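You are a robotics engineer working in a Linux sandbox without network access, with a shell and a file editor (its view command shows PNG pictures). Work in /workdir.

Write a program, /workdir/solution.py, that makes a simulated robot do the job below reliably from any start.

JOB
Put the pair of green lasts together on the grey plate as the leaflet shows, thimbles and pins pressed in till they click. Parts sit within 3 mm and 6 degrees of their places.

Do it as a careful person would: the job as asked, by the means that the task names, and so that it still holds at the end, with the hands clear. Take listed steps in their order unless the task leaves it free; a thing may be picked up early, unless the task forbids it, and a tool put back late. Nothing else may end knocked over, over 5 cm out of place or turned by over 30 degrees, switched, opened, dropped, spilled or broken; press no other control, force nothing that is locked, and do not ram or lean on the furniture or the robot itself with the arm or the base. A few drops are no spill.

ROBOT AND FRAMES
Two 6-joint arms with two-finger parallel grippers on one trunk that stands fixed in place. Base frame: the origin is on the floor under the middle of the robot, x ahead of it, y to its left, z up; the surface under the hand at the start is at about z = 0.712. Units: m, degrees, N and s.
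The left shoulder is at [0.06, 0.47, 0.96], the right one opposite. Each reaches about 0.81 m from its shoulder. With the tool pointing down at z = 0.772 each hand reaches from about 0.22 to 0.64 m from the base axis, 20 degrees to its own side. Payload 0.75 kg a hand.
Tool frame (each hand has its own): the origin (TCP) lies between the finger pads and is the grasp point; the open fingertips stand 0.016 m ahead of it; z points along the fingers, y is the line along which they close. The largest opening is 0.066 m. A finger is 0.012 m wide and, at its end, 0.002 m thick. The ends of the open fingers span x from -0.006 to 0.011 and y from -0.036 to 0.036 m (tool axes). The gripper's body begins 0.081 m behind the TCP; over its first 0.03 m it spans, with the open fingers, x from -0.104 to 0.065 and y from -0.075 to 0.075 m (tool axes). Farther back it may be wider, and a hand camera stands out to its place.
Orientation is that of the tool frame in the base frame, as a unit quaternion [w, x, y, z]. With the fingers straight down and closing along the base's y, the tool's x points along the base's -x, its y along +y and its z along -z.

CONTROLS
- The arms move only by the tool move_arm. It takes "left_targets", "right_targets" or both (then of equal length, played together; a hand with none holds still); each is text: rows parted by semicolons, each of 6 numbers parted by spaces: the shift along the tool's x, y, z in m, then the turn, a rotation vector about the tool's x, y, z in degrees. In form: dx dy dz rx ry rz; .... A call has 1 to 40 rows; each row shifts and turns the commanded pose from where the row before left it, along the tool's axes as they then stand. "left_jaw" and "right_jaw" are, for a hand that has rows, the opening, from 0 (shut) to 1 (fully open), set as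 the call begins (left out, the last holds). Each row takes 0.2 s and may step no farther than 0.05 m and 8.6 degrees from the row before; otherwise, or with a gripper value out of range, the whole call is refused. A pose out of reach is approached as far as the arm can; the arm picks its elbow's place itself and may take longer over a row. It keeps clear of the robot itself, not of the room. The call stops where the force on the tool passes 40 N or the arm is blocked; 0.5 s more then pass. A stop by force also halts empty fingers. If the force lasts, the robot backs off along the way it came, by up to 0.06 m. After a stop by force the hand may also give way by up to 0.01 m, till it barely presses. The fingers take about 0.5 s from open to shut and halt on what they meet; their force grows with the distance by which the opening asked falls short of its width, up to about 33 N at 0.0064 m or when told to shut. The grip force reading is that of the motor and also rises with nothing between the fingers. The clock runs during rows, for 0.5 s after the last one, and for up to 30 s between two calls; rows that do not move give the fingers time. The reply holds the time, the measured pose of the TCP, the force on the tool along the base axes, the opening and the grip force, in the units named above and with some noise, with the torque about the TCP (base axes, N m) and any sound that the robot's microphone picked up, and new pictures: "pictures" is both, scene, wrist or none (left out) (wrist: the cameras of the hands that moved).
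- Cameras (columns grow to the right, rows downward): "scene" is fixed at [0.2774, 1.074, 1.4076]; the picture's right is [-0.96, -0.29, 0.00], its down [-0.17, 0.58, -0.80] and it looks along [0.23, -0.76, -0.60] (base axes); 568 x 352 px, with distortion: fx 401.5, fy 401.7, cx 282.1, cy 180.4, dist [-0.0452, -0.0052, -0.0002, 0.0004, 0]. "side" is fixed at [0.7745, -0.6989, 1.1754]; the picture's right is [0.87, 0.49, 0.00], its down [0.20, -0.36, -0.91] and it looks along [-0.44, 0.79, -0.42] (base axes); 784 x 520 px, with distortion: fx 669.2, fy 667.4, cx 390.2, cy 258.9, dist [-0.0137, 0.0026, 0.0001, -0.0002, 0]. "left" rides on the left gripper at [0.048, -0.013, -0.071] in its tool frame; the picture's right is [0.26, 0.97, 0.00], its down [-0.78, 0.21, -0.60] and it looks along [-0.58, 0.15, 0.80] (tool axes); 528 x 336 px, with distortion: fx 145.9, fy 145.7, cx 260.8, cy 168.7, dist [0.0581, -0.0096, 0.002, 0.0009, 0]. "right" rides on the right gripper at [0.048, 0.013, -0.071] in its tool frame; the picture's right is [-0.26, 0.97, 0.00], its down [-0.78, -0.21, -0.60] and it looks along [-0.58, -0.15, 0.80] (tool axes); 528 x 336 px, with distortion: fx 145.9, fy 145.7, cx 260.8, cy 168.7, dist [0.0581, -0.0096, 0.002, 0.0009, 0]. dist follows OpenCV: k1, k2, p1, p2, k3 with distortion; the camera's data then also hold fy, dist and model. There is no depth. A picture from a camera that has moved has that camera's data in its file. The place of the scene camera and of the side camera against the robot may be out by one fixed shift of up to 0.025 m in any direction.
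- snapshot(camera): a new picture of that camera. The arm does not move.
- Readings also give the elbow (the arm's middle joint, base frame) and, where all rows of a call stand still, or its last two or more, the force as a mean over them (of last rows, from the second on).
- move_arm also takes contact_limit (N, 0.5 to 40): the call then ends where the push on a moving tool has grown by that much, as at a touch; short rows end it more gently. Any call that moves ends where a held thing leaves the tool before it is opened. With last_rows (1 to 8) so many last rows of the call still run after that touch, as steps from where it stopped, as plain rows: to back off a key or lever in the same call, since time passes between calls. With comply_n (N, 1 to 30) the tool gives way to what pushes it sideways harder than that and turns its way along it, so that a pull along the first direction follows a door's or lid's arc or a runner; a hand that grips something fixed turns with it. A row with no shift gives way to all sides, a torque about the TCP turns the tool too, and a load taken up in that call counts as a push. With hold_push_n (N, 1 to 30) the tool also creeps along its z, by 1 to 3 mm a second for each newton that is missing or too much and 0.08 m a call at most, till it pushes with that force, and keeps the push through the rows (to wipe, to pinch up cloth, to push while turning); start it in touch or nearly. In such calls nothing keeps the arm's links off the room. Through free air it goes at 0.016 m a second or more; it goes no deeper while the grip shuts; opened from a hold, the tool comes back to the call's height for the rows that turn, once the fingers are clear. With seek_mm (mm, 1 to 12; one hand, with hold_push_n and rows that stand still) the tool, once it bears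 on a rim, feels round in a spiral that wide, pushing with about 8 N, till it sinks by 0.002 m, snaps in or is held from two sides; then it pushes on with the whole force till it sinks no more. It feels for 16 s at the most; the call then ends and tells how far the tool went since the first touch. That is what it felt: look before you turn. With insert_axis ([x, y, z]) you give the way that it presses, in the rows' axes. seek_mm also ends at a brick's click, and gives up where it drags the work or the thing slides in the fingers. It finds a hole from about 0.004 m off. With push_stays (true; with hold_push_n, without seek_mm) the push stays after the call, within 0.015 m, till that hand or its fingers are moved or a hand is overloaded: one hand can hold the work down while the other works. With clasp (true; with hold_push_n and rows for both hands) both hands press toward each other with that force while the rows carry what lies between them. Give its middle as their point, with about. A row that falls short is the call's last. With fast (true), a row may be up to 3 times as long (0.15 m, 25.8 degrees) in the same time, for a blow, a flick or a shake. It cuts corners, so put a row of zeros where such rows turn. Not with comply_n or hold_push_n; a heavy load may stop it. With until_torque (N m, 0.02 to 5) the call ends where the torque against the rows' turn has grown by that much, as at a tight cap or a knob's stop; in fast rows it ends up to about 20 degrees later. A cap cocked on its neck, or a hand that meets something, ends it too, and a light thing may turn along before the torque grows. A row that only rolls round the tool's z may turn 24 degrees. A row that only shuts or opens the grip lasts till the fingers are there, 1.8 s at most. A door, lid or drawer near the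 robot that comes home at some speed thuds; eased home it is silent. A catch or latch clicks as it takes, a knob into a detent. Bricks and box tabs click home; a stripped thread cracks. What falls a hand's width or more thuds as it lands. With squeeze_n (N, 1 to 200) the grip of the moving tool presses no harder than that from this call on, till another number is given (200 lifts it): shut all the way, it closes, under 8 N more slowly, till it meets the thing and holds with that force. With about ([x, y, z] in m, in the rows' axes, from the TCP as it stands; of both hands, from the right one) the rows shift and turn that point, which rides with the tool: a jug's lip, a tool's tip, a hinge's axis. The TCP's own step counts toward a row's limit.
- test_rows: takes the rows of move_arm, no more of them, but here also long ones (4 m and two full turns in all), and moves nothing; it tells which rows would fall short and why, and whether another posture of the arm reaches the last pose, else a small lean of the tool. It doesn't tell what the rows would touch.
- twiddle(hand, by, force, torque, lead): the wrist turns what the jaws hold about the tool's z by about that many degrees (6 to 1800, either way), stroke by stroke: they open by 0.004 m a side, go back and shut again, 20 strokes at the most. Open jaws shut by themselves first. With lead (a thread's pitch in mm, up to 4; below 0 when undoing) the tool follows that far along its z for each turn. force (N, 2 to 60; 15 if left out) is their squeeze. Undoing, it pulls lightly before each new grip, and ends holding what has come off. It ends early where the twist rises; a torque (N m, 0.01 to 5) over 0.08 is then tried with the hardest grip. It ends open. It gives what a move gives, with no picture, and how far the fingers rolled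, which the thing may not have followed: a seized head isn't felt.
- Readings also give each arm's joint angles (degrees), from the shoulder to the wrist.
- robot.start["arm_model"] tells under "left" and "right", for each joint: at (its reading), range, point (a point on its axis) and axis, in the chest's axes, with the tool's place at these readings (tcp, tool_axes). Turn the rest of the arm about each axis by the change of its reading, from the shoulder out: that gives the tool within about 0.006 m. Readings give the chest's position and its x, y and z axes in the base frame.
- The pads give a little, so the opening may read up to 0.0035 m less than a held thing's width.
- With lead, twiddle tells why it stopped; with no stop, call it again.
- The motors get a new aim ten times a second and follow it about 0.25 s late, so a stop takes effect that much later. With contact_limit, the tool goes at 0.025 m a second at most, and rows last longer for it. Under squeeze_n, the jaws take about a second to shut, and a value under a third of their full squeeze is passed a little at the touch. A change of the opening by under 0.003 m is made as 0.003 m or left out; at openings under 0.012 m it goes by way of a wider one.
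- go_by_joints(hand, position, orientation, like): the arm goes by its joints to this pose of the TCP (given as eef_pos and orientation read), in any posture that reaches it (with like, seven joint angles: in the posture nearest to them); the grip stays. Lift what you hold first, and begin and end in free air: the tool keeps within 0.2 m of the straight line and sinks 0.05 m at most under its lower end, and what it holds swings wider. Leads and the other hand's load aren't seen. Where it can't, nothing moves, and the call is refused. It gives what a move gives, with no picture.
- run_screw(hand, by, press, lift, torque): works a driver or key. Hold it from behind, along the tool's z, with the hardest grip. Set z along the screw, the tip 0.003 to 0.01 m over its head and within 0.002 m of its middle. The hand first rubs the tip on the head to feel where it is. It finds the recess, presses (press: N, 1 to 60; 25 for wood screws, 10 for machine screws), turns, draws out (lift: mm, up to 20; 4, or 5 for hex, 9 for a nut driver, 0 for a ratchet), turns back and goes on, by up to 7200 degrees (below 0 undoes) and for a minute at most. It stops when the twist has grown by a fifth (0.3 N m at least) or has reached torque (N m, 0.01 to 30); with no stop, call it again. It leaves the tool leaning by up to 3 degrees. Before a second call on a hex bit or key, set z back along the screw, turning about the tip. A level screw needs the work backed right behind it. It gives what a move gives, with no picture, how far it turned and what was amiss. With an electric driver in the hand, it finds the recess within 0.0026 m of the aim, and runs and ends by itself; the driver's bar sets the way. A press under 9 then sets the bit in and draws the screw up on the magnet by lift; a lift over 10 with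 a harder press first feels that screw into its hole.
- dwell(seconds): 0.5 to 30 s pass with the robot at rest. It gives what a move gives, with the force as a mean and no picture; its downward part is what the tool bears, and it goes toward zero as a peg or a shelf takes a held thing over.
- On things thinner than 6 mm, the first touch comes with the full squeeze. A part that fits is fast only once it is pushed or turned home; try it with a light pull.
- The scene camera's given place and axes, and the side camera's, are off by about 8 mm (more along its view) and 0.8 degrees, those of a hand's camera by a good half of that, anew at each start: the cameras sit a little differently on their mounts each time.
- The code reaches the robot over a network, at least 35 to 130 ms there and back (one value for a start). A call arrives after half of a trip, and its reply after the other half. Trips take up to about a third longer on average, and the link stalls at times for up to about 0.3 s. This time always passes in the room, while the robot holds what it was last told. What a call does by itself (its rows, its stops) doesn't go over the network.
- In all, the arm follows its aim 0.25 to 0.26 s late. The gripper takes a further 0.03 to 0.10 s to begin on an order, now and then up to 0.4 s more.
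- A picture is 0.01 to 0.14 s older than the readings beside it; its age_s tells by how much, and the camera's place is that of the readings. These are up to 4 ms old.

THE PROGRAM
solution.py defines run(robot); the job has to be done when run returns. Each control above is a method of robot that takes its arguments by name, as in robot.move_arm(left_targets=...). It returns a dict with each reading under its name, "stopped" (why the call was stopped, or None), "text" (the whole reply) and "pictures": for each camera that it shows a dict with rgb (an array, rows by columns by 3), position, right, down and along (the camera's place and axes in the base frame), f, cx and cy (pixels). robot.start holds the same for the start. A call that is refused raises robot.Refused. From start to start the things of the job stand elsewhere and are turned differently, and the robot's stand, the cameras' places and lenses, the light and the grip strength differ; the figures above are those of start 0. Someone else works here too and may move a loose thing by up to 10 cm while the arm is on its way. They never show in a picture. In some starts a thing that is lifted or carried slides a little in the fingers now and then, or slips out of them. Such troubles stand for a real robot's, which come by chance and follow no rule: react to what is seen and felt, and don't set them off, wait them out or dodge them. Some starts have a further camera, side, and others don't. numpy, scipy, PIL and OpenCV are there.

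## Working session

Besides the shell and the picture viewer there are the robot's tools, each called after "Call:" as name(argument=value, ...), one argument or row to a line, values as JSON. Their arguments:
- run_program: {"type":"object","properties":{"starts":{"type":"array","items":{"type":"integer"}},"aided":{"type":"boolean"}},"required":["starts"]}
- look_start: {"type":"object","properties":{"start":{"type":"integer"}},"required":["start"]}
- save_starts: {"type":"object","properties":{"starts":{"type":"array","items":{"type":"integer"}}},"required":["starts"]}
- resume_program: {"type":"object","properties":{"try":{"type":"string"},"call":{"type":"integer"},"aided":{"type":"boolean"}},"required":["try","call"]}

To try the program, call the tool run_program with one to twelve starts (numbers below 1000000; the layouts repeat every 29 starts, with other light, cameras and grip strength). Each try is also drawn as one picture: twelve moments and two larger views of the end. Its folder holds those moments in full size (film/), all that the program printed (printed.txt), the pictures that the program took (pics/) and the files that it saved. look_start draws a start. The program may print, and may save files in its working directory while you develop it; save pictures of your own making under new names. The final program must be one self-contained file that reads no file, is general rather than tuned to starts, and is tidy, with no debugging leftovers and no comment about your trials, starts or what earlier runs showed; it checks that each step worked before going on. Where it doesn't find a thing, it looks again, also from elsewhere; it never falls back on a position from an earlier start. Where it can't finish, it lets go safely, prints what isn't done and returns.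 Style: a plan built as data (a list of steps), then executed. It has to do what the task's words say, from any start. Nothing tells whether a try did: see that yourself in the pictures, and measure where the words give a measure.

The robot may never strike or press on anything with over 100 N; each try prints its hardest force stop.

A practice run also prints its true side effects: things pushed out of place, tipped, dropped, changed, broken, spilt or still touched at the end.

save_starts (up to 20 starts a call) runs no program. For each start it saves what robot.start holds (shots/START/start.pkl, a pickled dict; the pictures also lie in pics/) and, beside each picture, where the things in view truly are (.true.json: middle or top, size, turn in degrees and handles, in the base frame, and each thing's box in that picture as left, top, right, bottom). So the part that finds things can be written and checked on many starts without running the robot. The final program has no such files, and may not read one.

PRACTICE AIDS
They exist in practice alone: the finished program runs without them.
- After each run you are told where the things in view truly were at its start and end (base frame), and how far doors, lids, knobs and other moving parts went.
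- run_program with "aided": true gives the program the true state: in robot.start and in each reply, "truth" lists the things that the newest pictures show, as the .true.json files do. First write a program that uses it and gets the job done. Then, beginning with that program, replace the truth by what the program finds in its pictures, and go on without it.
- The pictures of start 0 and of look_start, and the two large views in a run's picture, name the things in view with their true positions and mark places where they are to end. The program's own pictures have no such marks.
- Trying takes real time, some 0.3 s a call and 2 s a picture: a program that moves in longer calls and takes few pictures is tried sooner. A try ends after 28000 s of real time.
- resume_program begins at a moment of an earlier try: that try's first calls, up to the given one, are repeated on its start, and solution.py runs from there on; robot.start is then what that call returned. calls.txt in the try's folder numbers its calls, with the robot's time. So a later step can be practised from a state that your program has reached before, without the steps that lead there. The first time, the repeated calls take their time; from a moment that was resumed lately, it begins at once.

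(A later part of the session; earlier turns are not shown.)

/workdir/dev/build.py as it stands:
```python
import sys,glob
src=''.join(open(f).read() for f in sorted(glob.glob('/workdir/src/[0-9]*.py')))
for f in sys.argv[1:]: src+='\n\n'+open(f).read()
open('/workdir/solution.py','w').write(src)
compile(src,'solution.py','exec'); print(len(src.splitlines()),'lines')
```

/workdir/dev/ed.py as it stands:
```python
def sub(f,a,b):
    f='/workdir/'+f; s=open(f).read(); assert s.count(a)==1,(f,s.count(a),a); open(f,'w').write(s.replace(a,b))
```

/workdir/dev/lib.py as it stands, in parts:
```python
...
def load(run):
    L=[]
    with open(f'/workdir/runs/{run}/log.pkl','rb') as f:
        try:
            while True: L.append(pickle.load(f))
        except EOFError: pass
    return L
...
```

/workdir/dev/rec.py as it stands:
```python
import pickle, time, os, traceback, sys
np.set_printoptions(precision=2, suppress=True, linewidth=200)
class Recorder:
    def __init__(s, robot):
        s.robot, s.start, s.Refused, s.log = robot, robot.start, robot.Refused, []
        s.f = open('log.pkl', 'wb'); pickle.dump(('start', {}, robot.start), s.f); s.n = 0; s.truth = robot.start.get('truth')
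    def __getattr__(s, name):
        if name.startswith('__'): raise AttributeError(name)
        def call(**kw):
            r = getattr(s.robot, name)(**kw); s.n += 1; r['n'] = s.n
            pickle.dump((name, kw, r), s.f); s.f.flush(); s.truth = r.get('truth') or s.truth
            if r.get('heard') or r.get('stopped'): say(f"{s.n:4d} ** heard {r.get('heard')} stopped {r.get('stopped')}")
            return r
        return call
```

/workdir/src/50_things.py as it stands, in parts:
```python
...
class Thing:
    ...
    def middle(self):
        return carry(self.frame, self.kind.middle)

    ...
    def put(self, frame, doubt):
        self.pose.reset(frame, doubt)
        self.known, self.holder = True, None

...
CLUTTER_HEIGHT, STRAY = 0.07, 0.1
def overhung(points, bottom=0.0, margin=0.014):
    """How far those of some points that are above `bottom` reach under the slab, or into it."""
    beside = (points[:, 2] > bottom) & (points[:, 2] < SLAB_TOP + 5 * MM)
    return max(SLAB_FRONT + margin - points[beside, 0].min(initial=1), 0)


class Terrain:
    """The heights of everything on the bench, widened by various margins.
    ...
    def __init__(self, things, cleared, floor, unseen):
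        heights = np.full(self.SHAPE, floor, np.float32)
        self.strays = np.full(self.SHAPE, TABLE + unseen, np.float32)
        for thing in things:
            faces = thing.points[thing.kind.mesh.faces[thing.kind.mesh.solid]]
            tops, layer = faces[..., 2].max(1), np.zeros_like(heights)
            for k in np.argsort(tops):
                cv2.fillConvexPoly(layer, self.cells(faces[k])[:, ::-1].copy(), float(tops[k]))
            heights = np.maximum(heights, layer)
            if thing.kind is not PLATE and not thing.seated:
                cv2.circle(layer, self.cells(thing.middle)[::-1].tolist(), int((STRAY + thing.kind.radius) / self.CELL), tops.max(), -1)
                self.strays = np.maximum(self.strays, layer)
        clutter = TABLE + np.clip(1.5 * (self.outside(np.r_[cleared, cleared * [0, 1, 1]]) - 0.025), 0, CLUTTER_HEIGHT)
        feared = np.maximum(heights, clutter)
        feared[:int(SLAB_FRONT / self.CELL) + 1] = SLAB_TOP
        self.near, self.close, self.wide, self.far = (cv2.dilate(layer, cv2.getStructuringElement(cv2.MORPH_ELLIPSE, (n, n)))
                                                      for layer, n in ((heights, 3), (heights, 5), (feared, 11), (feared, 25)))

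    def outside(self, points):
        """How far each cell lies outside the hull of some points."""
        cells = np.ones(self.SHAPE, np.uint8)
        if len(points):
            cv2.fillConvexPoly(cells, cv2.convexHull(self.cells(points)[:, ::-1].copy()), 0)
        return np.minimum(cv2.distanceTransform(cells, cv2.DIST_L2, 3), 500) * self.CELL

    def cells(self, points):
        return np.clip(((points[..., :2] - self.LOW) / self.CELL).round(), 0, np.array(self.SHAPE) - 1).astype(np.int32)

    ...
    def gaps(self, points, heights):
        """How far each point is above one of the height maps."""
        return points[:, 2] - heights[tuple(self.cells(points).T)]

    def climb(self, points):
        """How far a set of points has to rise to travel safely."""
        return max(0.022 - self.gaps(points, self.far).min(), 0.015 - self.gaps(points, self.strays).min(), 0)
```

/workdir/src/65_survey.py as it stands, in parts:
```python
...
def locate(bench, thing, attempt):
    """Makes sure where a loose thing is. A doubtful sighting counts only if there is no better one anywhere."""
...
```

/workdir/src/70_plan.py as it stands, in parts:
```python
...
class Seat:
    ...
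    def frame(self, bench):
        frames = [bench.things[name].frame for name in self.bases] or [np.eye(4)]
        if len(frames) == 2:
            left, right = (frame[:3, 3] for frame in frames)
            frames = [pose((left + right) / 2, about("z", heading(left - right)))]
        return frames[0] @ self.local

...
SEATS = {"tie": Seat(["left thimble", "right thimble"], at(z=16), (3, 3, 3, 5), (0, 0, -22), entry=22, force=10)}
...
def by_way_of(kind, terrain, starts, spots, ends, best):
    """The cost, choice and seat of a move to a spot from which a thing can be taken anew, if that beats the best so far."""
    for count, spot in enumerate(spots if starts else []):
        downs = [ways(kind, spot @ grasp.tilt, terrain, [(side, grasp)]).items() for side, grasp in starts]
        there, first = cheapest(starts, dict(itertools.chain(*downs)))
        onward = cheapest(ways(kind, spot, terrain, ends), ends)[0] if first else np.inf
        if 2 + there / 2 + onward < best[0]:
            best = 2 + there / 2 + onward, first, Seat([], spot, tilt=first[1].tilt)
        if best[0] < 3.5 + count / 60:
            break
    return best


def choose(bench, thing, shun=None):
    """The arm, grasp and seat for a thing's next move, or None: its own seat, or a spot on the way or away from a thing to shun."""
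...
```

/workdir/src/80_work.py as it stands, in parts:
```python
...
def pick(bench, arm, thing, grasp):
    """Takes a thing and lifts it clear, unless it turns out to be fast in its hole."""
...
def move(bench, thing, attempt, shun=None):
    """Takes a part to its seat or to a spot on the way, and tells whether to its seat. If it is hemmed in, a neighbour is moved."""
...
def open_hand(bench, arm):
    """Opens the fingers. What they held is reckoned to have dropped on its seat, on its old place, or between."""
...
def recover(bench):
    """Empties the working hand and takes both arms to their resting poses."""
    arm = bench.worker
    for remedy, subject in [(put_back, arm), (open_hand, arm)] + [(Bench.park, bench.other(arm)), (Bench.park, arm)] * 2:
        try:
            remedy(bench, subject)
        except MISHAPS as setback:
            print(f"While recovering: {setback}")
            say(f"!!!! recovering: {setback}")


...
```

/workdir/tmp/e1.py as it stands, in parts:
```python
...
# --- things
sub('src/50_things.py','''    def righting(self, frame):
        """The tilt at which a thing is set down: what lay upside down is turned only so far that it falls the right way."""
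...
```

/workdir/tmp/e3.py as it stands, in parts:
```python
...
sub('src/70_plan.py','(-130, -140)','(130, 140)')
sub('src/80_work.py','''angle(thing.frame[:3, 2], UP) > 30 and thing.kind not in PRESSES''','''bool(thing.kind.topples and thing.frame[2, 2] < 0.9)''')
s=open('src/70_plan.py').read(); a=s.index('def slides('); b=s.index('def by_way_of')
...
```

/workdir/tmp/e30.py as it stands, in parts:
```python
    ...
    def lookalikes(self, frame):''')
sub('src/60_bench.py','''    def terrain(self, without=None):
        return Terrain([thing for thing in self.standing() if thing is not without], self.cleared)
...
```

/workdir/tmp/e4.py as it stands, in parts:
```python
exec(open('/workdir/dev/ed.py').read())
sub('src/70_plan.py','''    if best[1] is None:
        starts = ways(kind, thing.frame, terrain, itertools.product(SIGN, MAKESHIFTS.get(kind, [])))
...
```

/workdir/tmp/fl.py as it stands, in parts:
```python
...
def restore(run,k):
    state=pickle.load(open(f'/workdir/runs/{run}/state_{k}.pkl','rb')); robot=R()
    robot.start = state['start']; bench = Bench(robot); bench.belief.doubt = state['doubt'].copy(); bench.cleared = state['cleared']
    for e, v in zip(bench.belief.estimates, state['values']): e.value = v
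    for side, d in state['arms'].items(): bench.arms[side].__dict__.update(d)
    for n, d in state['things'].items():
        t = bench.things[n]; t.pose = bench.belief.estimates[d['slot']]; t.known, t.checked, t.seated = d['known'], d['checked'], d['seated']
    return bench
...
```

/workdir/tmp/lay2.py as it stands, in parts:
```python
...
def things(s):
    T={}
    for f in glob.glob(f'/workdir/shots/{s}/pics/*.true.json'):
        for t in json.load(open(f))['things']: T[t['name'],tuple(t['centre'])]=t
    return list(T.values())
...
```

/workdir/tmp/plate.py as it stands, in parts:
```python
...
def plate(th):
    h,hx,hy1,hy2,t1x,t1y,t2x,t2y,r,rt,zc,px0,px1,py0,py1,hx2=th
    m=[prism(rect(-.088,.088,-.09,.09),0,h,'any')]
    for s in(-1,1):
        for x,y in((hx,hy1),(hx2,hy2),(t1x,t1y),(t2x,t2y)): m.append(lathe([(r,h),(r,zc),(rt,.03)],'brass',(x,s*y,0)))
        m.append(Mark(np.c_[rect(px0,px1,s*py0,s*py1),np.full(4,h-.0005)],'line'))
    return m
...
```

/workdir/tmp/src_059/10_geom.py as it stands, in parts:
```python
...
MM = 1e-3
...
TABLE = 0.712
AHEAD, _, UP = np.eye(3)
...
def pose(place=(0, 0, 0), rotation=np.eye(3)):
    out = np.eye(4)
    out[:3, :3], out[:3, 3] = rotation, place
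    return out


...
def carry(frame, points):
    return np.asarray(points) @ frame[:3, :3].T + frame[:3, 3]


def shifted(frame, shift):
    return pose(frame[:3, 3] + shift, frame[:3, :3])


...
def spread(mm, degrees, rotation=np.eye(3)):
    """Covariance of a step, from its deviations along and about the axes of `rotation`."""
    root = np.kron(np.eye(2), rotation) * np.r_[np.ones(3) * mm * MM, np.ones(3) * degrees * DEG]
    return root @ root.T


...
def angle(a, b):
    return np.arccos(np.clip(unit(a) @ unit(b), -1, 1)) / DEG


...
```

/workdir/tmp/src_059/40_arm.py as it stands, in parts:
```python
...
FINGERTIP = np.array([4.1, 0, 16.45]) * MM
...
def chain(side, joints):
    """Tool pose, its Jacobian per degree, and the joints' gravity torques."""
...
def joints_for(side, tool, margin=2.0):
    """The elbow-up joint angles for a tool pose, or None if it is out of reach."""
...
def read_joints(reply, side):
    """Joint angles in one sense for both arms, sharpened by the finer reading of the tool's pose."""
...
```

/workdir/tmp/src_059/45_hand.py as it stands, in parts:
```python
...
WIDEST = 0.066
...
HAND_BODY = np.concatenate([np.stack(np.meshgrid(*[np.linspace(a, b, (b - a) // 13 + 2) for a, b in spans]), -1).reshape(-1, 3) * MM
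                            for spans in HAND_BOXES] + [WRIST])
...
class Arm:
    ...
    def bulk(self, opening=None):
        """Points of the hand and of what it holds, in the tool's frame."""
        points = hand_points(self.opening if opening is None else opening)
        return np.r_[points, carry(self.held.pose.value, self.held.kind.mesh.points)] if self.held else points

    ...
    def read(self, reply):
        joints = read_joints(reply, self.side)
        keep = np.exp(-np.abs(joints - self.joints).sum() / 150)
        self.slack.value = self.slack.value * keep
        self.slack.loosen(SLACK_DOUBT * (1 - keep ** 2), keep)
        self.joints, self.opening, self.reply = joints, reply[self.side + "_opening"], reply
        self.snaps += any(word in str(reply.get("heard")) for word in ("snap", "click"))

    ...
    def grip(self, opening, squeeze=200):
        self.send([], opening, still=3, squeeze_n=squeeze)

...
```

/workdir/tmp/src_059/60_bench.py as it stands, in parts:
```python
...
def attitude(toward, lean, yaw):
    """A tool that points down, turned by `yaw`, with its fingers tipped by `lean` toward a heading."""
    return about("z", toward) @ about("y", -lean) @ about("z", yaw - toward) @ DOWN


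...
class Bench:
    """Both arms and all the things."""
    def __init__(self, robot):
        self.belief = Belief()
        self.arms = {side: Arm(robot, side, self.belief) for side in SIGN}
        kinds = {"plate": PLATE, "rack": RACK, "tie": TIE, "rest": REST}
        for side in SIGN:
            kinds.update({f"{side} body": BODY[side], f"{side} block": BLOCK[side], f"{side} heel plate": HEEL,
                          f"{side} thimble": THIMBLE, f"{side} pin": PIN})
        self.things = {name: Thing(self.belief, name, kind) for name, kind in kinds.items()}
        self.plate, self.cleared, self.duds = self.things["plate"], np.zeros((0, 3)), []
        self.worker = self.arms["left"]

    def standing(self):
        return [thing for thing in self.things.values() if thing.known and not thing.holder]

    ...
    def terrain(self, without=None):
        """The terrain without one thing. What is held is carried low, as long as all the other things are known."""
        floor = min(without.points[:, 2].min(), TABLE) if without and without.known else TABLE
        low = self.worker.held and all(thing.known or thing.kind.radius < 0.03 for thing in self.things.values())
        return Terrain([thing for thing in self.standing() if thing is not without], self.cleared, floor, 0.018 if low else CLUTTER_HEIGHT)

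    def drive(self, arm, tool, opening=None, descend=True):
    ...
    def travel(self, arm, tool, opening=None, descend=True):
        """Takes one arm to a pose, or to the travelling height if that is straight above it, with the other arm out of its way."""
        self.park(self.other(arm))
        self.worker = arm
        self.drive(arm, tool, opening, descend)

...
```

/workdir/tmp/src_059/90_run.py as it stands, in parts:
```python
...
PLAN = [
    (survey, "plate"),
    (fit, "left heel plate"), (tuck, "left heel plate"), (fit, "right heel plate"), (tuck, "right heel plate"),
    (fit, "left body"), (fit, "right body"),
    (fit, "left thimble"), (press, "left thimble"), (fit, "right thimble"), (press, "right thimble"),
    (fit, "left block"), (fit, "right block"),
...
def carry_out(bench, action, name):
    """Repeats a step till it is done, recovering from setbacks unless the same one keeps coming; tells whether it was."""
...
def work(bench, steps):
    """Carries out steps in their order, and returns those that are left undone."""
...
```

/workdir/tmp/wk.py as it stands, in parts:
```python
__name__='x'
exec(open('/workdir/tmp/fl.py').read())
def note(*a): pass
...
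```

```bash
cd /workdir && sed -n '/saved 1 /,$p' runs/061_start279/notes.txt | grep -v "hover" | cut -c1-170 | head -90
```

```text
saved 1 77
     inspect left heel plate mark 0.67 at [455. 178. 721.]
     inspect left block mark 0.75 at [409. 156. 712.]
     inspect left body mark 0.74 at [460.  76. 712.]
     inspect left heel plate mark 0.65 at [456. 179. 721.]
     inspect left heel plate mark 0.67 at [455. 178. 721.]
 102 == left block cost 3.0 relay l op 65.8 F [1 0 2]  T [422 161 727] y3 t0 est [415.9 158.1 727.5] y4 t0
 119 at grasp       l op 0.0 F [ 1  2 10] d -0.6 0.7 0.8 | 0.3 0.1 -0.1  T [422 160 727] y3 t0 est [416.1 158.2 727.6] y4 t0
 121 dragged        l op 0.0 F [ 5 -4 -5]  T [366 141 727] y3 t0 est [416.1 158.2 727.6] y4 t0
     inspect left heel plate mark 0.68 at [457. 179. 721.]
     inspect left block mark 0.76 at [353. 136. 712.]
     inspect left body mark 0.74 at [460.  76. 712.]
 138 == left heel plate cost 8.4 relay l op 65.8 F [-8  8  0]  T [460 177 718] y111 t144 est [457.  175.7 716.5] y112 t141
 145 at grasp       l op 52.8 F [-7  7  3] d 0.2 0.7 0.4 | 0.4 0.4 -0.1  T [460 177 718] y111 t144 est [456.1 175.  717.1] y112 t142
 150 lifted         l op 38.9 F [ 8 -7 -5] d 1.3 0.1 0.0 | 0.4 1.2 -0.0  T [460 178 736] y111 t144 est [455.3 175.4 735.6] y112 t143
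 155 ** heard None stopped stopped in row 10 (left hand): the force on the tool passed its limit at 51 N (the readings are from after the stop); the commanded pose is now
!!!! the left arm was stopped: stopped in row 10 (left hand): the force on the tool passed its limit at 51 N (the readings are from after the stop); the commanded pose is
 184 down           l op 38.9 F [-4  3  1] d -3.2 2.4 -2.1 | 0.5 0.7 -0.3  T [464 175 720] y111 t143 est [459.4 172.6 719.3] y112 t141
     inspect left heel plate mark 0.65 at [460. 177. 722.]
     inspect left heel plate mark 0.64 at [460. 176. 721.]
     inspect left heel plate mark 0.65 at [460. 176. 721.]
     inspect left heel plate mark 0.67 at [460. 176. 721.]
     inspect left block mark 0.76 at [353. 137. 712.]
     inspect left body mark 0.73 at [460.  76. 712.]
 227 == left heel plate cost 8.8 relay l op 65.8 F [-8  8  0]  T [464 174 718] y112 t144 est [460.3 172.7 716.9] y113 t141
 235 at grasp       l op 47.8 F [-7  8  3] d -0.2 0.5 0.2 | 0.4 0.2 -0.2  T [464 174 718] y112 t144 est [459.9 172.1 717.2] y113 t142
 240 lifted         l op 38.9 F [ 8 -7 -5] d 0.4 0.2 -0.0 | 0.2 1.3 0.1  T [464 174 737] y112 t144 est [459.6 171.4 736.8] y113 t142
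 245 ** heard None stopped stopped in row 10 (left hand): the force on the tool passed its limit at 50 N (the readings are from after the stop); the commanded pose is now
!!!! the left arm was stopped: stopped in row 10 (left hand): the force on the tool passed its limit at 50 N (the readings are from after the stop); the commanded pose is
 273 down           l op 38.9 F [-7  5  1] d -2.4 -2.4 -0.9 | -0.5 0.5 0.3  T [466 177 719] y112 t144 est [462.3 174.5 718.1] y112 t142
     inspect left heel plate mark 0.67 at [464. 178. 722.]
     inspect left block mark 0.77 at [353. 137. 712.]
     inspect left body mark 0.74 at [460.  77. 712.]
 292 == left heel plate cost 8.4 relay l op 65.8 F [-8  7  0]  T [468 176 718] y111 t144 est [464.7 174.4 717.2] y112 t141
 302 at grasp       l op 52.8 F [-8  6  3] d 0.2 -0.3 0.4 | 0.3 -0.1 0.1  T [468 176 718] y111 t144 est [463.9 173.8 717.6] y113 t141
 307 lifted         l op 38.9 F [ 8 -6 -4] d 1.6 -0.1 -0.6 | 0.0 1.4 1.0  T [467 177 738] y112 t146 est [462.6 175.  738.3] y112 t142
 311 ** heard None stopped stopped in row 11 (left hand): the force on the tool passed its limit at 46 N (the readings are from after the stop); the commanded pose is now
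!!!! the left arm was stopped: stopped in row 11 (left hand): the force on the tool passed its limit at 46 N (the readings are from after the stop); the commanded pose is
 337 down           l op 38.9 F [-2  1  1] d 2.9 -1.3 -0.3 | -0.4 -0.7 0.3  T [465 177 718] y112 t144 est [460.9 175.1 717.9] y113 t142
     inspect left heel plate mark 0.66 at [461. 180. 721.]
     inspect left block mark 0.76 at [353. 137. 712.]
     inspect left body mark 0.73 at [460.  76. 712.]
 356 == left heel plate cost 8.3 relay l op 65.8 F [-8  9  0]  T [465 177 718] y112 t144 est [462.  175.8 716.9] y114 t140
 373 at grasp       l op 52.8 F [-7  5  2] d -1.4 1.2 0.5 | 0.3 0.4 -0.0  T [465 177 718] y112 t144 est [461.2 175.1 717.4] y114 t141
 378 lifted         l op 38.9 F [ 6 -5 -4] d 1.8 -0.1 0.2 | -0.4 2.1 1.1  T [466 178 737] y111 t144 est [461.4 176.1 736.6] y113 t142
 382 ** heard None stopped stopped in row 12 (left hand): the force on the tool passed its limit at 50 N (the readings are from after the stop); the commanded pose is now
!!!! the left arm was stopped: stopped in row 12 (left hand): the force on the tool passed its limit at 50 N (the readings are from after the stop); the commanded pose is
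 425 down           l op 38.9 F [ 4 -3  4] d 0.7 -0.6 -0.3 | -0.1 -0.0 0.1  T [465 178 718] y112 t144 est [460.5 175.7 717.7] y113 t141
     inspect left heel plate mark 0.66 at [460. 180. 720.]
     inspect left block mark 0.77 at [353. 137. 712.]
     inspect left body mark 0.74 at [460.  76. 712.]
 444 == left heel plate cost 8.4 relay l op 65.8 F [-5  6  0]  T [465 178 718] y112 t144 est [461.2 176.7 716.6] y114 t141
 456 at grasp       l op 52.8 F [-1  0  1] d -0.1 -0.0 0.3 | 0.7 0.3 -0.2  T [465 178 718] y112 t144 est [460.4 176.  717.1] y114 t142
 461 lifted         l op 38.9 F [ 8 -7 -4] d 0.9 0.2 -0.2 | 0.2 1.7 -0.1  T [463 179 740] y112 t144 est [458.7 176.6 738.9] y114 t143
 465 ** heard thud stopped None
 474 ** heard None stopped stopped in row 3 (left hand): the arm was blocked (hand on something outside); the commanded pose is now the measured one
!!!! the left arm was stopped: stopped in row 3 (left hand): the arm was blocked (hand on something outside); the commanded pose is now the measured one
 506 down           l op 38.9 F [-8  7 10] d -0.8 1.8 -0.1 | -1.1 -1.4 -0.6  T [465 176 718] y114 t144 est [461.1 174.3 717.1] y115 t143
     inspect left heel plate mark 0.66 at [461. 179. 721.]
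     inspect left block mark 0.77 at [353. 137. 712.]
     inspect left body mark 0.74 at [460.  76. 712.]
 525 == left heel plate cost 8.9 relay l op 65.8 F [-9  7  0]  T [465 177 718] y113 t144 est [461.5 174.9 716.3] y114 t142
 536 at grasp       l op 47.8 F [-6  6  3] d 0.7 -0.1 0.7 | 0.1 0.4 0.1  T [465 177 718] y113 t144 est [460.8 174.4 716.7] y114 t143
 541 lifted         l op 38.9 F [ 8 -7 -5] d -0.6 0.1 0.2 | 0.7 0.7 -0.1  T [464 175 737] y113 t144 est [460.1 172.9 736.3] y114 t143
 553 ** heard None stopped stopped in row 2 (left hand): the force on the tool passed its limit at 42 N (the readings are from after the stop); the commanded pose is now 
!!!! the left arm was stopped: stopped in row 2 (left hand): the force on the tool passed its limit at 42 N (the readings are from after the stop); the commanded pose is 
 569 down           l op 38.9 F [ 3 -6  8] d -1.7 -0.6 -0.0 | 0.3 0.0 -0.1  T [466 177 718] y113 t144 est [462.5 175.  716.8] y114 t142
     inspect left heel plate mark 0.66 at [463. 180. 721.]
     inspect left block mark 0.77 at [353. 137. 712.]
     inspect left body mark 0.74 at [460.  76. 712.]
 589 == left heel plate cost 8.3 relay l op 65.8 F [-9  8  0]  T [466 177 718] y113 t144 est [463.1 175.9 717. ] y114 t141
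 607 at grasp       l op 52.8 F [-8  7  3] d 0.1 1.2 0.4 | 0.1 -0.3 0.3  T [466 177 718] y113 t144 est [462.5 175.2 717.4] y115 t141
 612 lifted         l op 38.9 F [10 -8 -5] d 0.9 -0.1 0.1 | -0.2 0.6 -0.7  T [465 177 738] y114 t144 est [460.6 174.9 737.2] y115 t142
 613 ** heard None stopped stopped in row 9 (left hand): the held thing left the tool; the commanded pose is now the measured one
!!!! the left arm was stopped: stopped in row 9 (left hand): the held thing left the tool; the commanded pose is now the measured one
     inspect left heel plate mark 0.65 at [404. 140. 721.]
     inspect left heel plate mark 0.66 at [404. 140. 722.]
     inspect left block mark 0.77 at [353. 136. 712.]
     inspect left body mark 0.73 at [461.  76. 712.]
 636 == left heel plate cost 9.6 relay l op 65.3 F [-8  9 -1]  T [412 143 718] y180 t145 est [408.5 140.1 716.6] y179 t144
!!!! the left heel plate does not lie as it seemed to
     inspect left heel plate mark 0.73 at [404. 140. 721.]
     inspect left block mark 0.76 at [353. 136. 712.]
     inspect left body mark 0.73 at [460.  76. 712.]
 661 == left heel plate cost 9.6 relay l op 66.1 F [-9  8  0]  T [412 143 718] y180 t145 est [408.1 140.4 717. ] y-180 t143
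 675 at grasp       l op 52.2 F [-3 -4  7] d 1.5 2.2 -0.4 | -0.4 -0.8 0.6  T [412 143 718] y180 t145 est [408.2 140.7 716.7] y-180 t143
 680 lifted         l op 38.9 F [ 3 -5 -4] d -2.8 0.8 -1.0 | -0.6 1.2 0.4  T [414 150 735] y-180 t144 est [409.3 146.8 734. ] y-179 t142
 706 down           l op 38.9 F [-1  1  6] d 1.0 -3.0 2.3 | -0.8 0.3 -0.5  T [411 169 718] y-150 t144 est [406.5 165.9 716.2] y-150 t143
     inspect left heel plate mark 0.62 at [403. 164. 722.]
     inspect left heel plate mark 0.69 at [402. 163. 721.]
```

View /workdir/runs/061_start279/film.png

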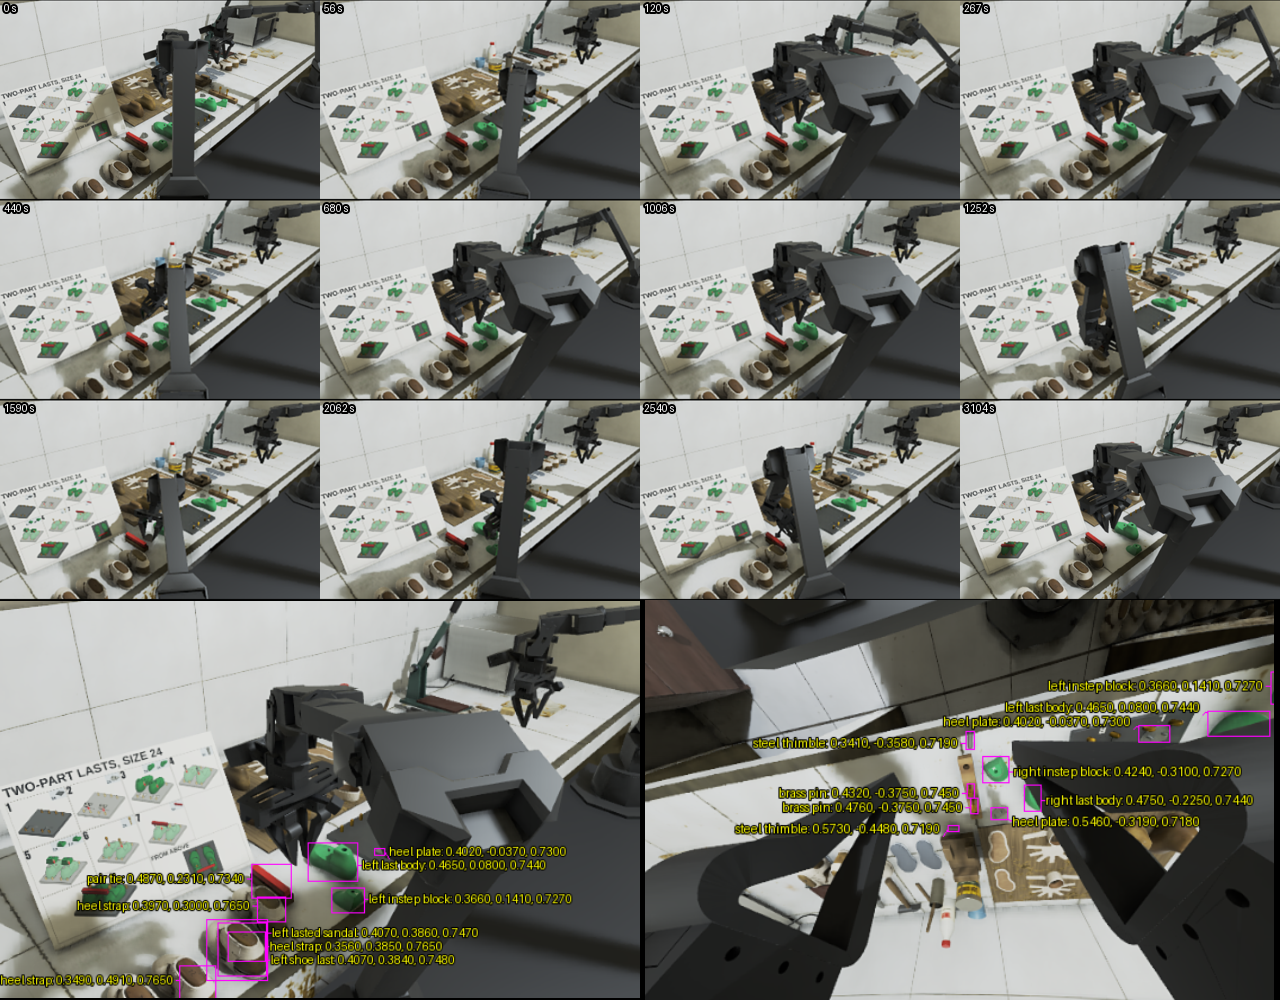

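```bash
cd /workdir && cat > tmp/q.py <<'EOF'
exec(open('/workdir/dev/lib.py').read())
L=load('061_start279')
for n in (150,151,152,153,154,155,464,465,473,474,551,552,553):
    name,kw,r=L[n]; j=read_joints(r,'left'); T=chain('left',j)[0]; P=carry(T,HAND_BODY); k=P[:,2].argmin()
    print(n,len(kw.get('left_targets','').split(';')),'tip',np.round(carry(T,FINGERTIP)/MM),'z',T[:3,2],'x',T[:3,0],'low',np.round(P[k]/MM),np.round(HAND_BODY[k]/MM),'F',r['left_ft_force'],'j',np.round(j))
EOF
python3 tmp/q.py;  sed -n '/^ 706 /,$p' runs/061_start279/notes.txt | grep -v "hover\|inspect" | cut -c1-170 
```

```text
150 1 tip [455. 186. 734.] z [-0.13  0.37 -0.92] x [-0.29  0.87  0.39] low [524.  52. 791.] [-111.   22.  -95.] F [8.1, -7.1, -4.7] j [-41.  60.  55.  11.  85.  28.]
151 40 tip [350. 182. 800.] z [-0.1  -0.78 -0.61] x [ 0.03  0.61 -0.79] low [386. 285. 803.] [ 66.  25. -70.] F [5.0, -1.7, -4.2] j [-21.  27. 124. -80.  51. 141.]
152 4 tip [351. 200. 796.] z [ 0.   -0.78 -0.62] x [ 0.04  0.62 -0.78] low [329. 307. 801.] [ 66. -25. -70.] F [3.6, -2.0, -4.6] j [-20.  25. 130. -88.  48. 150.]
153 1 tip [351. 201. 796.] z [ 0.   -0.78 -0.62] x [ 0.04  0.62 -0.78] low [328. 307. 800.] [ 66. -25. -70.] F [4.2, -1.6, -4.9] j [-19.  25. 130. -89.  48. 150.]
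154 1 tip [354. 199. 797.] z [ 0.02 -0.79 -0.62] x [ 0.04  0.62 -0.79] low [330. 306. 801.] [ 66. -25. -70.] F [4.3, -0.4, -4.6] j [-20.  25. 130. -90.  47. 151.]
155 11 tip [360. 195. 762.] z [ 0.03 -0.8  -0.6 ] x [ 0.02  0.6  -0.8 ] low [334. 301. 763.] [ 66. -25. -70.] F [1.4, 0.0, 3.5] j [-19.  33. 128. -96.  49. 158.]
464 1 tip [354. 199. 801.] z [ 0.  -0.8 -0.6] x [ 0.04  0.6  -0.8 ] low [331. 306. 803.] [ 66. -25. -70.] F [4.3, -1.2, -5.0] j [-19.  25. 129. -88.  49. 150.]
465 13 tip [355. 196. 735.] z [ 0.   -0.81 -0.58] x [ 0.05  0.58 -0.81] low [333. 303. 734.] [ 66. -25. -70.] F [-11.0, 4.9, 21.9] j [-19.  39. 126. -98.  51. 165.]
473 3 tip [357. 197. 726.] z [ 0.01 -0.76 -0.64] x [ 0.12  0.64 -0.76] low [339. 304. 732.] [ 66. -25. -70.] F [-0.8, 0.0, 36.2] j [-21.  39. 126. -97.  46. 167.]
474 3 tip [356. 197. 726.] z [-0.   -0.75 -0.66] x [ 0.14  0.65 -0.75] low [340. 305. 733.] [ 66. -25. -70.] F [-3.1, 1.5, 3.2] j [-21.  38. 125. -95.  45. 166.]
551 3 tip [356. 196. 730.] z [ 0.01 -0.79 -0.61] x [ 0.09  0.61 -0.79] low [336. 303. 731.] [ 66. -25. -70.] F [-12.1, 4.3, 25.5] j [-20.  39. 126. -99.  49. 168.]
552 1 tip [357. 196. 730.] z [ 0.01 -0.79 -0.61] x [ 0.09  0.61 -0.79] low [336. 303. 731.] [ 66. -25. -70.] F [-10.4, 2.0, 23.9] j [-20.  39. 126. -99.  49. 168.]
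553 2 tip [358. 196. 729.] z [ 0.01 -0.78 -0.62] x [ 0.1   0.62 -0.78] low [338. 303. 733.] [ 66. -25. -70.] F [-1.0, -0.9, 1.1] j [-20.  39. 126. -98.  48. 167.]
 706 down           l op 38.9 F [-1  1  6] d 1.0 -3.0 2.3 | -0.8 0.3 -0.5  T [411 169 718] y-150 t144 est [406.5 165.9 716.2] y-150 t143
 730 == left heel plate cost 8.0 relay l op 65.8 F [-9  8 -1]  T [411 169 718] y-150 t144 est [406.4 166.5 716.9] y-150 t143
 740 at grasp       l op 52.8 F [-2  2  3] d -0.2 -0.1 0.1 | 0.3 -0.0 -0.1  T [411 169 718] y-150 t144 est [406.5 166.7 716.5] y-151 t142
 745 lifted         l op 38.9 F [ 6 -4 -6] d -0.3 0.2 0.4 | -0.5 -0.0 0.4  T [411 168 738] y-150 t144 est [406.6 165.8 736.5] y-151 t142
 757 ** heard None stopped stopped in row 3 (left hand): the force on the tool passed its limit at 46 N (the readings are from after the stop); the commanded pose is now 
!!!! the left arm was stopped: stopped in row 3 (left hand): the force on the tool passed its limit at 46 N (the readings are from after the stop); the commanded pose is 
 775 down           l op 38.9 F [-2  1  3] d 0.2 0.0 0.1 | -0.2 -0.1 -0.3  T [410 169 718] y-150 t143 est [406.2 166.6 716.3] y-150 t142
 800 == left heel plate cost 8.0 relay l op 65.8 F [-7  7  0]  T [410 169 718] y-150 t144 est [406.5 166.3 717. ] y-150 t143
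 811 at grasp       l op 52.8 F [-6  4  2] d -0.0 0.7 -0.0 | -0.7 0.2 -0.1  T [410 169 718] y-150 t144 est [406.5 166.4 716.6] y-150 t142
 816 lifted         l op 38.9 F [ 6 -5 -4] d -0.8 0.4 -0.4 | 0.5 0.5 0.2  T [409 170 737] y-150 t144 est [405.3 167.4 735.1] y-150 t143
 831 ** heard None stopped stopped in row 3 (left hand): the arm was blocked (hand on something outside); the commanded pose is now the measured one
!!!! the left arm was stopped: stopped in row 3 (left hand): the arm was blocked (hand on something outside); the commanded pose is now the measured one
 856 down           l op 38.9 F [2 0 2] d -0.2 -0.8 -0.0 | -0.2 0.1 0.3  T [411 169 718] y-150 t143 est [406.7 167.2 716.6] y-150 t142
 881 == left heel plate cost 8.0 relay l op 65.8 F [-6  5  0]  T [411 169 718] y-150 t144 est [406.6 167.1 716.8] y-150 t143
 894 at grasp       l op 52.8 F [-2  2  4] d -1.3 -0.9 1.0 | 0.1 -0.6 -0.2  T [411 169 718] y-150 t144 est [406.8 166.9 716.5] y-150 t143
 899 lifted         l op 38.9 F [ 6 -4 -5] d 1.0 0.2 -0.4 | 0.1 -0.7 1.3  T [409 171 735] y-151 t143 est [404.8 168.7 733.8] y-152 t142
 924 down           l op 38.9 F [-15   2  30] d -3.6 4.6 -11.3 | 0.6 0.9 0.2  T [361 195 743] y-90 t67 est [357.4 191.  742.7] y-88 t65
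 932 == left heel plate cost 3.7 seat l op 65.8 F [-2  1  2]  T [360 217 718] y-86 t0 est [357.8 215.5 715.1] y-86 t4
 944 at grasp       l op 19.1 F [-4  3  2] d 0.0 0.2 -0.0 | -0.4 -0.3 -1.1  T [360 217 718] y-86 t0 est [354.9 213.  715.3] y-87 t1
 949 lifted         l op 3.5 F [ 5 -3 -5] d -0.0 -0.4 0.0 | 0.4 0.4 3.2  T [358 218 737] y-88 t1 est [352.1 213.6 733.7] y-88 t1
 963 down           l op 3.5 F [ 6 -8 13] d -0.0 2.3 -0.1 | 0.5 0.1 -0.0  T [402 -37 730] y5 t1 est [398.7 -42.7 728.3] y-0 t0
 966 measured [1]   l op 12.5 F [ 6 -9 -4] d -0.2 0.7 1.2 | 1.1 0.1 -2.0  T [402 -37 730] y5 t4 est [398.8 -41.  727. ] y2 t1
saved 2 966
```

```bash
cd /workdir && cat > tmp/e5.py <<'EOF'
exec(open('/workdir/dev/ed.py').read())
sub('src/50_things.py','''        clutter = TABLE + np.clip(1.5 * (self.outside(np.r_[cleared, cleared * [0, 1, 1]]) - 0.025), 0, CLUTTER_HEIGHT)
        feared = np.maximum(heights, clutter)
''','''        self.beyond = self.outside(np.r_[cleared, cleared * [0, 1, 1]])
        feared = np.maximum(heights, TABLE + np.clip(1.5 * (self.beyond - 0.025), 0, CLUTTER_HEIGHT))
''')
sub('src/50_things.py','''    def outside(self, points):''','''    def wary(self):
        """A copy in which the hand's body has to keep out of the feared clutter."""
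        terrain = copy.copy(self)
        terrain.close = np.maximum(self.close, TABLE + np.minimum(2 * self.beyond, CLUTTER_HEIGHT))
        return terrain

    def outside(self, points):''')
sub('src/70_plan.py','''    for count, spot in enumerate(spots if starts else []):
''','''    terrain = terrain.wary()
    for count, spot in enumerate(spots if starts else []):
''')
sub('src/60_bench.py','''        return Terrain([thing for thing in self.standing() if thing is not without], self.cleared, floor, 0.018 if low else CLUTTER_HEIGHT)
''','''        terrain = Terrain([thing for thing in self.standing() if thing is not without], self.cleared, floor, 0.018 if low else CLUTTER_HEIGHT)
        return terrain.wary() if self.bumped else terrain
''')
sub('src/60_bench.py','''        self.worker = self.arms["left"]
''','''        self.worker, self.bumped = self.arms["left"], False
''')
sub('src/80_work.py','''    """Empties the working hand and takes both arms to their resting poses."""
    arm = bench.worker
''','''    """Empties the working hand and takes both arms to their resting poses. A stop out in the feared clutter makes them wary of it."""
    arm, terrain = bench.worker, bench.terrain()
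    if any(word in str(arm.reply["stopped"]) for word in ("force", "blocked")):
        bench.bumped |= terrain.gaps(carry(arm.tool, HAND_BODY), terrain.wary().close).min() < 0
''')
EOF
python3 tmp/e5.py; cat > tmp/wn.py <<'EOF'
__name__='x'
exec(open('/workdir/tmp/fl.py').read())
def note(*a): pass
def say(*a): pass
W=Terrain.wary; seen=set(); runs=[]
for run in sorted(glob.glob('/workdir/runs/0[345]*/state_1.pkl'),reverse=True):
    run=run.split('/')[-2]; s=int(run.split('start')[1])%29
    if s not in seen and run[:3] in ('043','044','034','050','045','046','047','035','036','037','038','039','040','041','042'): seen.add(s); runs.append(run)
for run in runs[int(sys.argv[1])::2]:
    b=restore(run,1); out=[]
    for n in [n for a,n in PLAN if a is fit]:
        t=b.things[n]
        if t.known:
            res=[]; f0=t.pose.value
            for w in (W,lambda s:s):
                Terrain.wary=w; t.pose.value=f0; r=[]
                for k in range(3):
                    c=choose(b,t); r.append(round(float(t.cost),1))
                    if not c or c[2].bases: break
                    t.pose.value=c[2].local
                res.append(r)
                if r[0]<4 and len(r)==1: break
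            if len(res)>1: out.append(f'{n} {res}')
        t.put(SEATS[n].frame(b),spread(1,1)); t.seated=True
    print(run[-3:],*out,flush=True)
EOF
(timeout 570 python3 tmp/wn.py 0 > tmp/o0.txt 2>&1 &  timeout 570 python3 tmp/wn.py 1 > tmp/o1.txt 2>&1; wait); cat tmp/o0.txt tmp/o1.txt
```

```text
247 left thimble [[4.4, 1.3], [4.4, 1.3]] right block [[3.4, 0.8], [3.4, 0.8]]
223
221
219
215 left thimble [[4.4, 0.7], [4.4, 0.7]] right block [[4.4, 1.2], [4.4, 1.2]]
213
211 left thimble [[3.9, 0.7], [3.9, 0.7]]
209 left thimble [[4.0, 0.5], [4.0, 0.5]] right thimble [[4.1, 0.7], [4.1, 0.7]]
207 left thimble [[3.8, 0.6], [3.8, 0.6]]
205 right heel plate [[3.5, 1.2], [3.5, 1.2]] right body [[4.3], [4.3]] left thimble [[3.7, 0.3], [3.7, 0.3]] right block [[3.6, 1.1], [3.6, 1.1]]
203
201
169 right heel plate [[5.6, 0.5], [5.6, 0.5]]
139
246 right thimble [[3.6, 0.5], [3.6, 0.5]]
222 right heel plate [[4.9, 1.0], [4.4, 0.7]] right thimble [[4.0, 0.4], [4.0, 0.4]] right block [[3.4, 0.7], [3.4, 0.7]]
220 left thimble [[4.1, 0.4], [4.1, 0.4]] right block [[4.2, 1.9], [4.2, 1.9]]
216
214 right thimble [[4.1, 0.6], [4.1, 0.6]]
212
210 left thimble [[3.6, 0.4], [3.6, 0.4]] right thimble [[3.5, 0.4], [3.5, 0.4]]
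208
206 right thimble [[3.6, 0.3], [3.6, 0.3]]
204 left thimble [[4.1, 0.8], [4.1, 0.8]] right thimble [[4.6, 0.6], [4.6, 0.6]]
202
200 left heel plate [[4.5, 1.4], [4.5, 1.4]] left body [[4.0, 1.6], [4.0, 1.6]] left thimble [[3.8, 0.5], [3.8, 0.5]] left block [[4.5, 2.2], [4.5, 2.2]] tie [[4.1], [4.1]]
166 right heel plate [[5.6, 0.4], [5.6, 0.4]] left thimble [[6.0, 0.5], [6.0, 0.5]] right thimble [[5.7, 0.5], [5.7, 0.5]]
138 left thimble [[5.0, 0.5], [5.0, 0.5]] right thimble [[5.5, 0.4], [5.5, 0.4]] right block [[5.3, 0.2], [5.3, 0.2]]
```

```bash
cd /workdir && cat > dev/m5.py <<'EOF'
def ready(bench, thing, attempt):
    locate(bench, thing, attempt); note("located", bench.worker, thing)
    c = choose(bench, thing)
    if c and c[2].bases: return True
    move(bench, thing, attempt); return False
def drop(bench, thing, attempt):
    if attempt and not ready(bench, thing, attempt): return False
    arm, grasp, seat = choose(bench, thing); a, g = thing.middle, seat.frame(bench)[:3, 3]
    pick(bench, arm, thing, grasp); ter = bench.terrain()
    for k in range(3000):
        p = a + (g - a) * RNG.random() + RNG.normal(size=3) * 0.02; p[2] = TABLE + 0.02
        if ter.beyond[tuple(ter.cells(p))] > 0 or p[0] < bench.plate.middle[0] - 0.07: continue
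        tool = pose(p, attitude(RNG.random() * 360, RNG.random() * 85, RNG.random() * 360))
        if angle((tool @ thing.pose.value)[:3, 2], UP) < TILT[thing.name.split()[-1]] - k / 60: continue
        if angle((tool @ thing.pose.value)[:3, 2], UP) > TILT[thing.name.split()[-1]] + 30: continue
        tool = shifted(tool, UP * ter.climb(carry(tool, arm.bulk())))
        if joints_for(arm.side, tool, 6) is not None and not overhung(carry(tool, arm.bulk())): break
    bench.travel(arm, tool); arm.grip(WIDEST); note("DROPPED", arm, thing); open_hand(bench, arm); recover(bench)
    return True
TILT = {'block': 70, 'plate': 60, 'body': 25, 'thimble': 20, 'pin': 0, 'tie': 0}
def run(robot):
    global RNG
    robot = Recorder(robot); t0 = time.time(); RNG = np.random.default_rng(int(abs(robot.start['left_eef_pos'][0]) * 1e4))
    try:
        b = Bench(robot); work(b, PLAN[:1])
        for what in CYCLE:
            name = what if what == 'tie' else RNG.choice(['left', 'right']) + ' ' + what
            if robot.n > 800: break
            n0 = robot.n; say(f'######## {name}')
            ok = carry_out(b, ready, name) and carry_out(b, drop, name) and carry_out(b, ready, name)
            say(f'RESULT {name} {ok} {robot.n - n0} calls', True)
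            if not ok: break
        recover(b)
    except Exception:
        say(traceback.format_exc(), True)
CYCLE = ['block', 'block', 'heel plate', 'block', 'heel plate', 'block', 'block', 'heel plate', 'block', 'block']
ATTEMPTS, PATIENCE = 7, 2
EOF
python3 dev/build.py dev/rec.py dev/note.py dev/m5.py
```

```text
2429 lines
```

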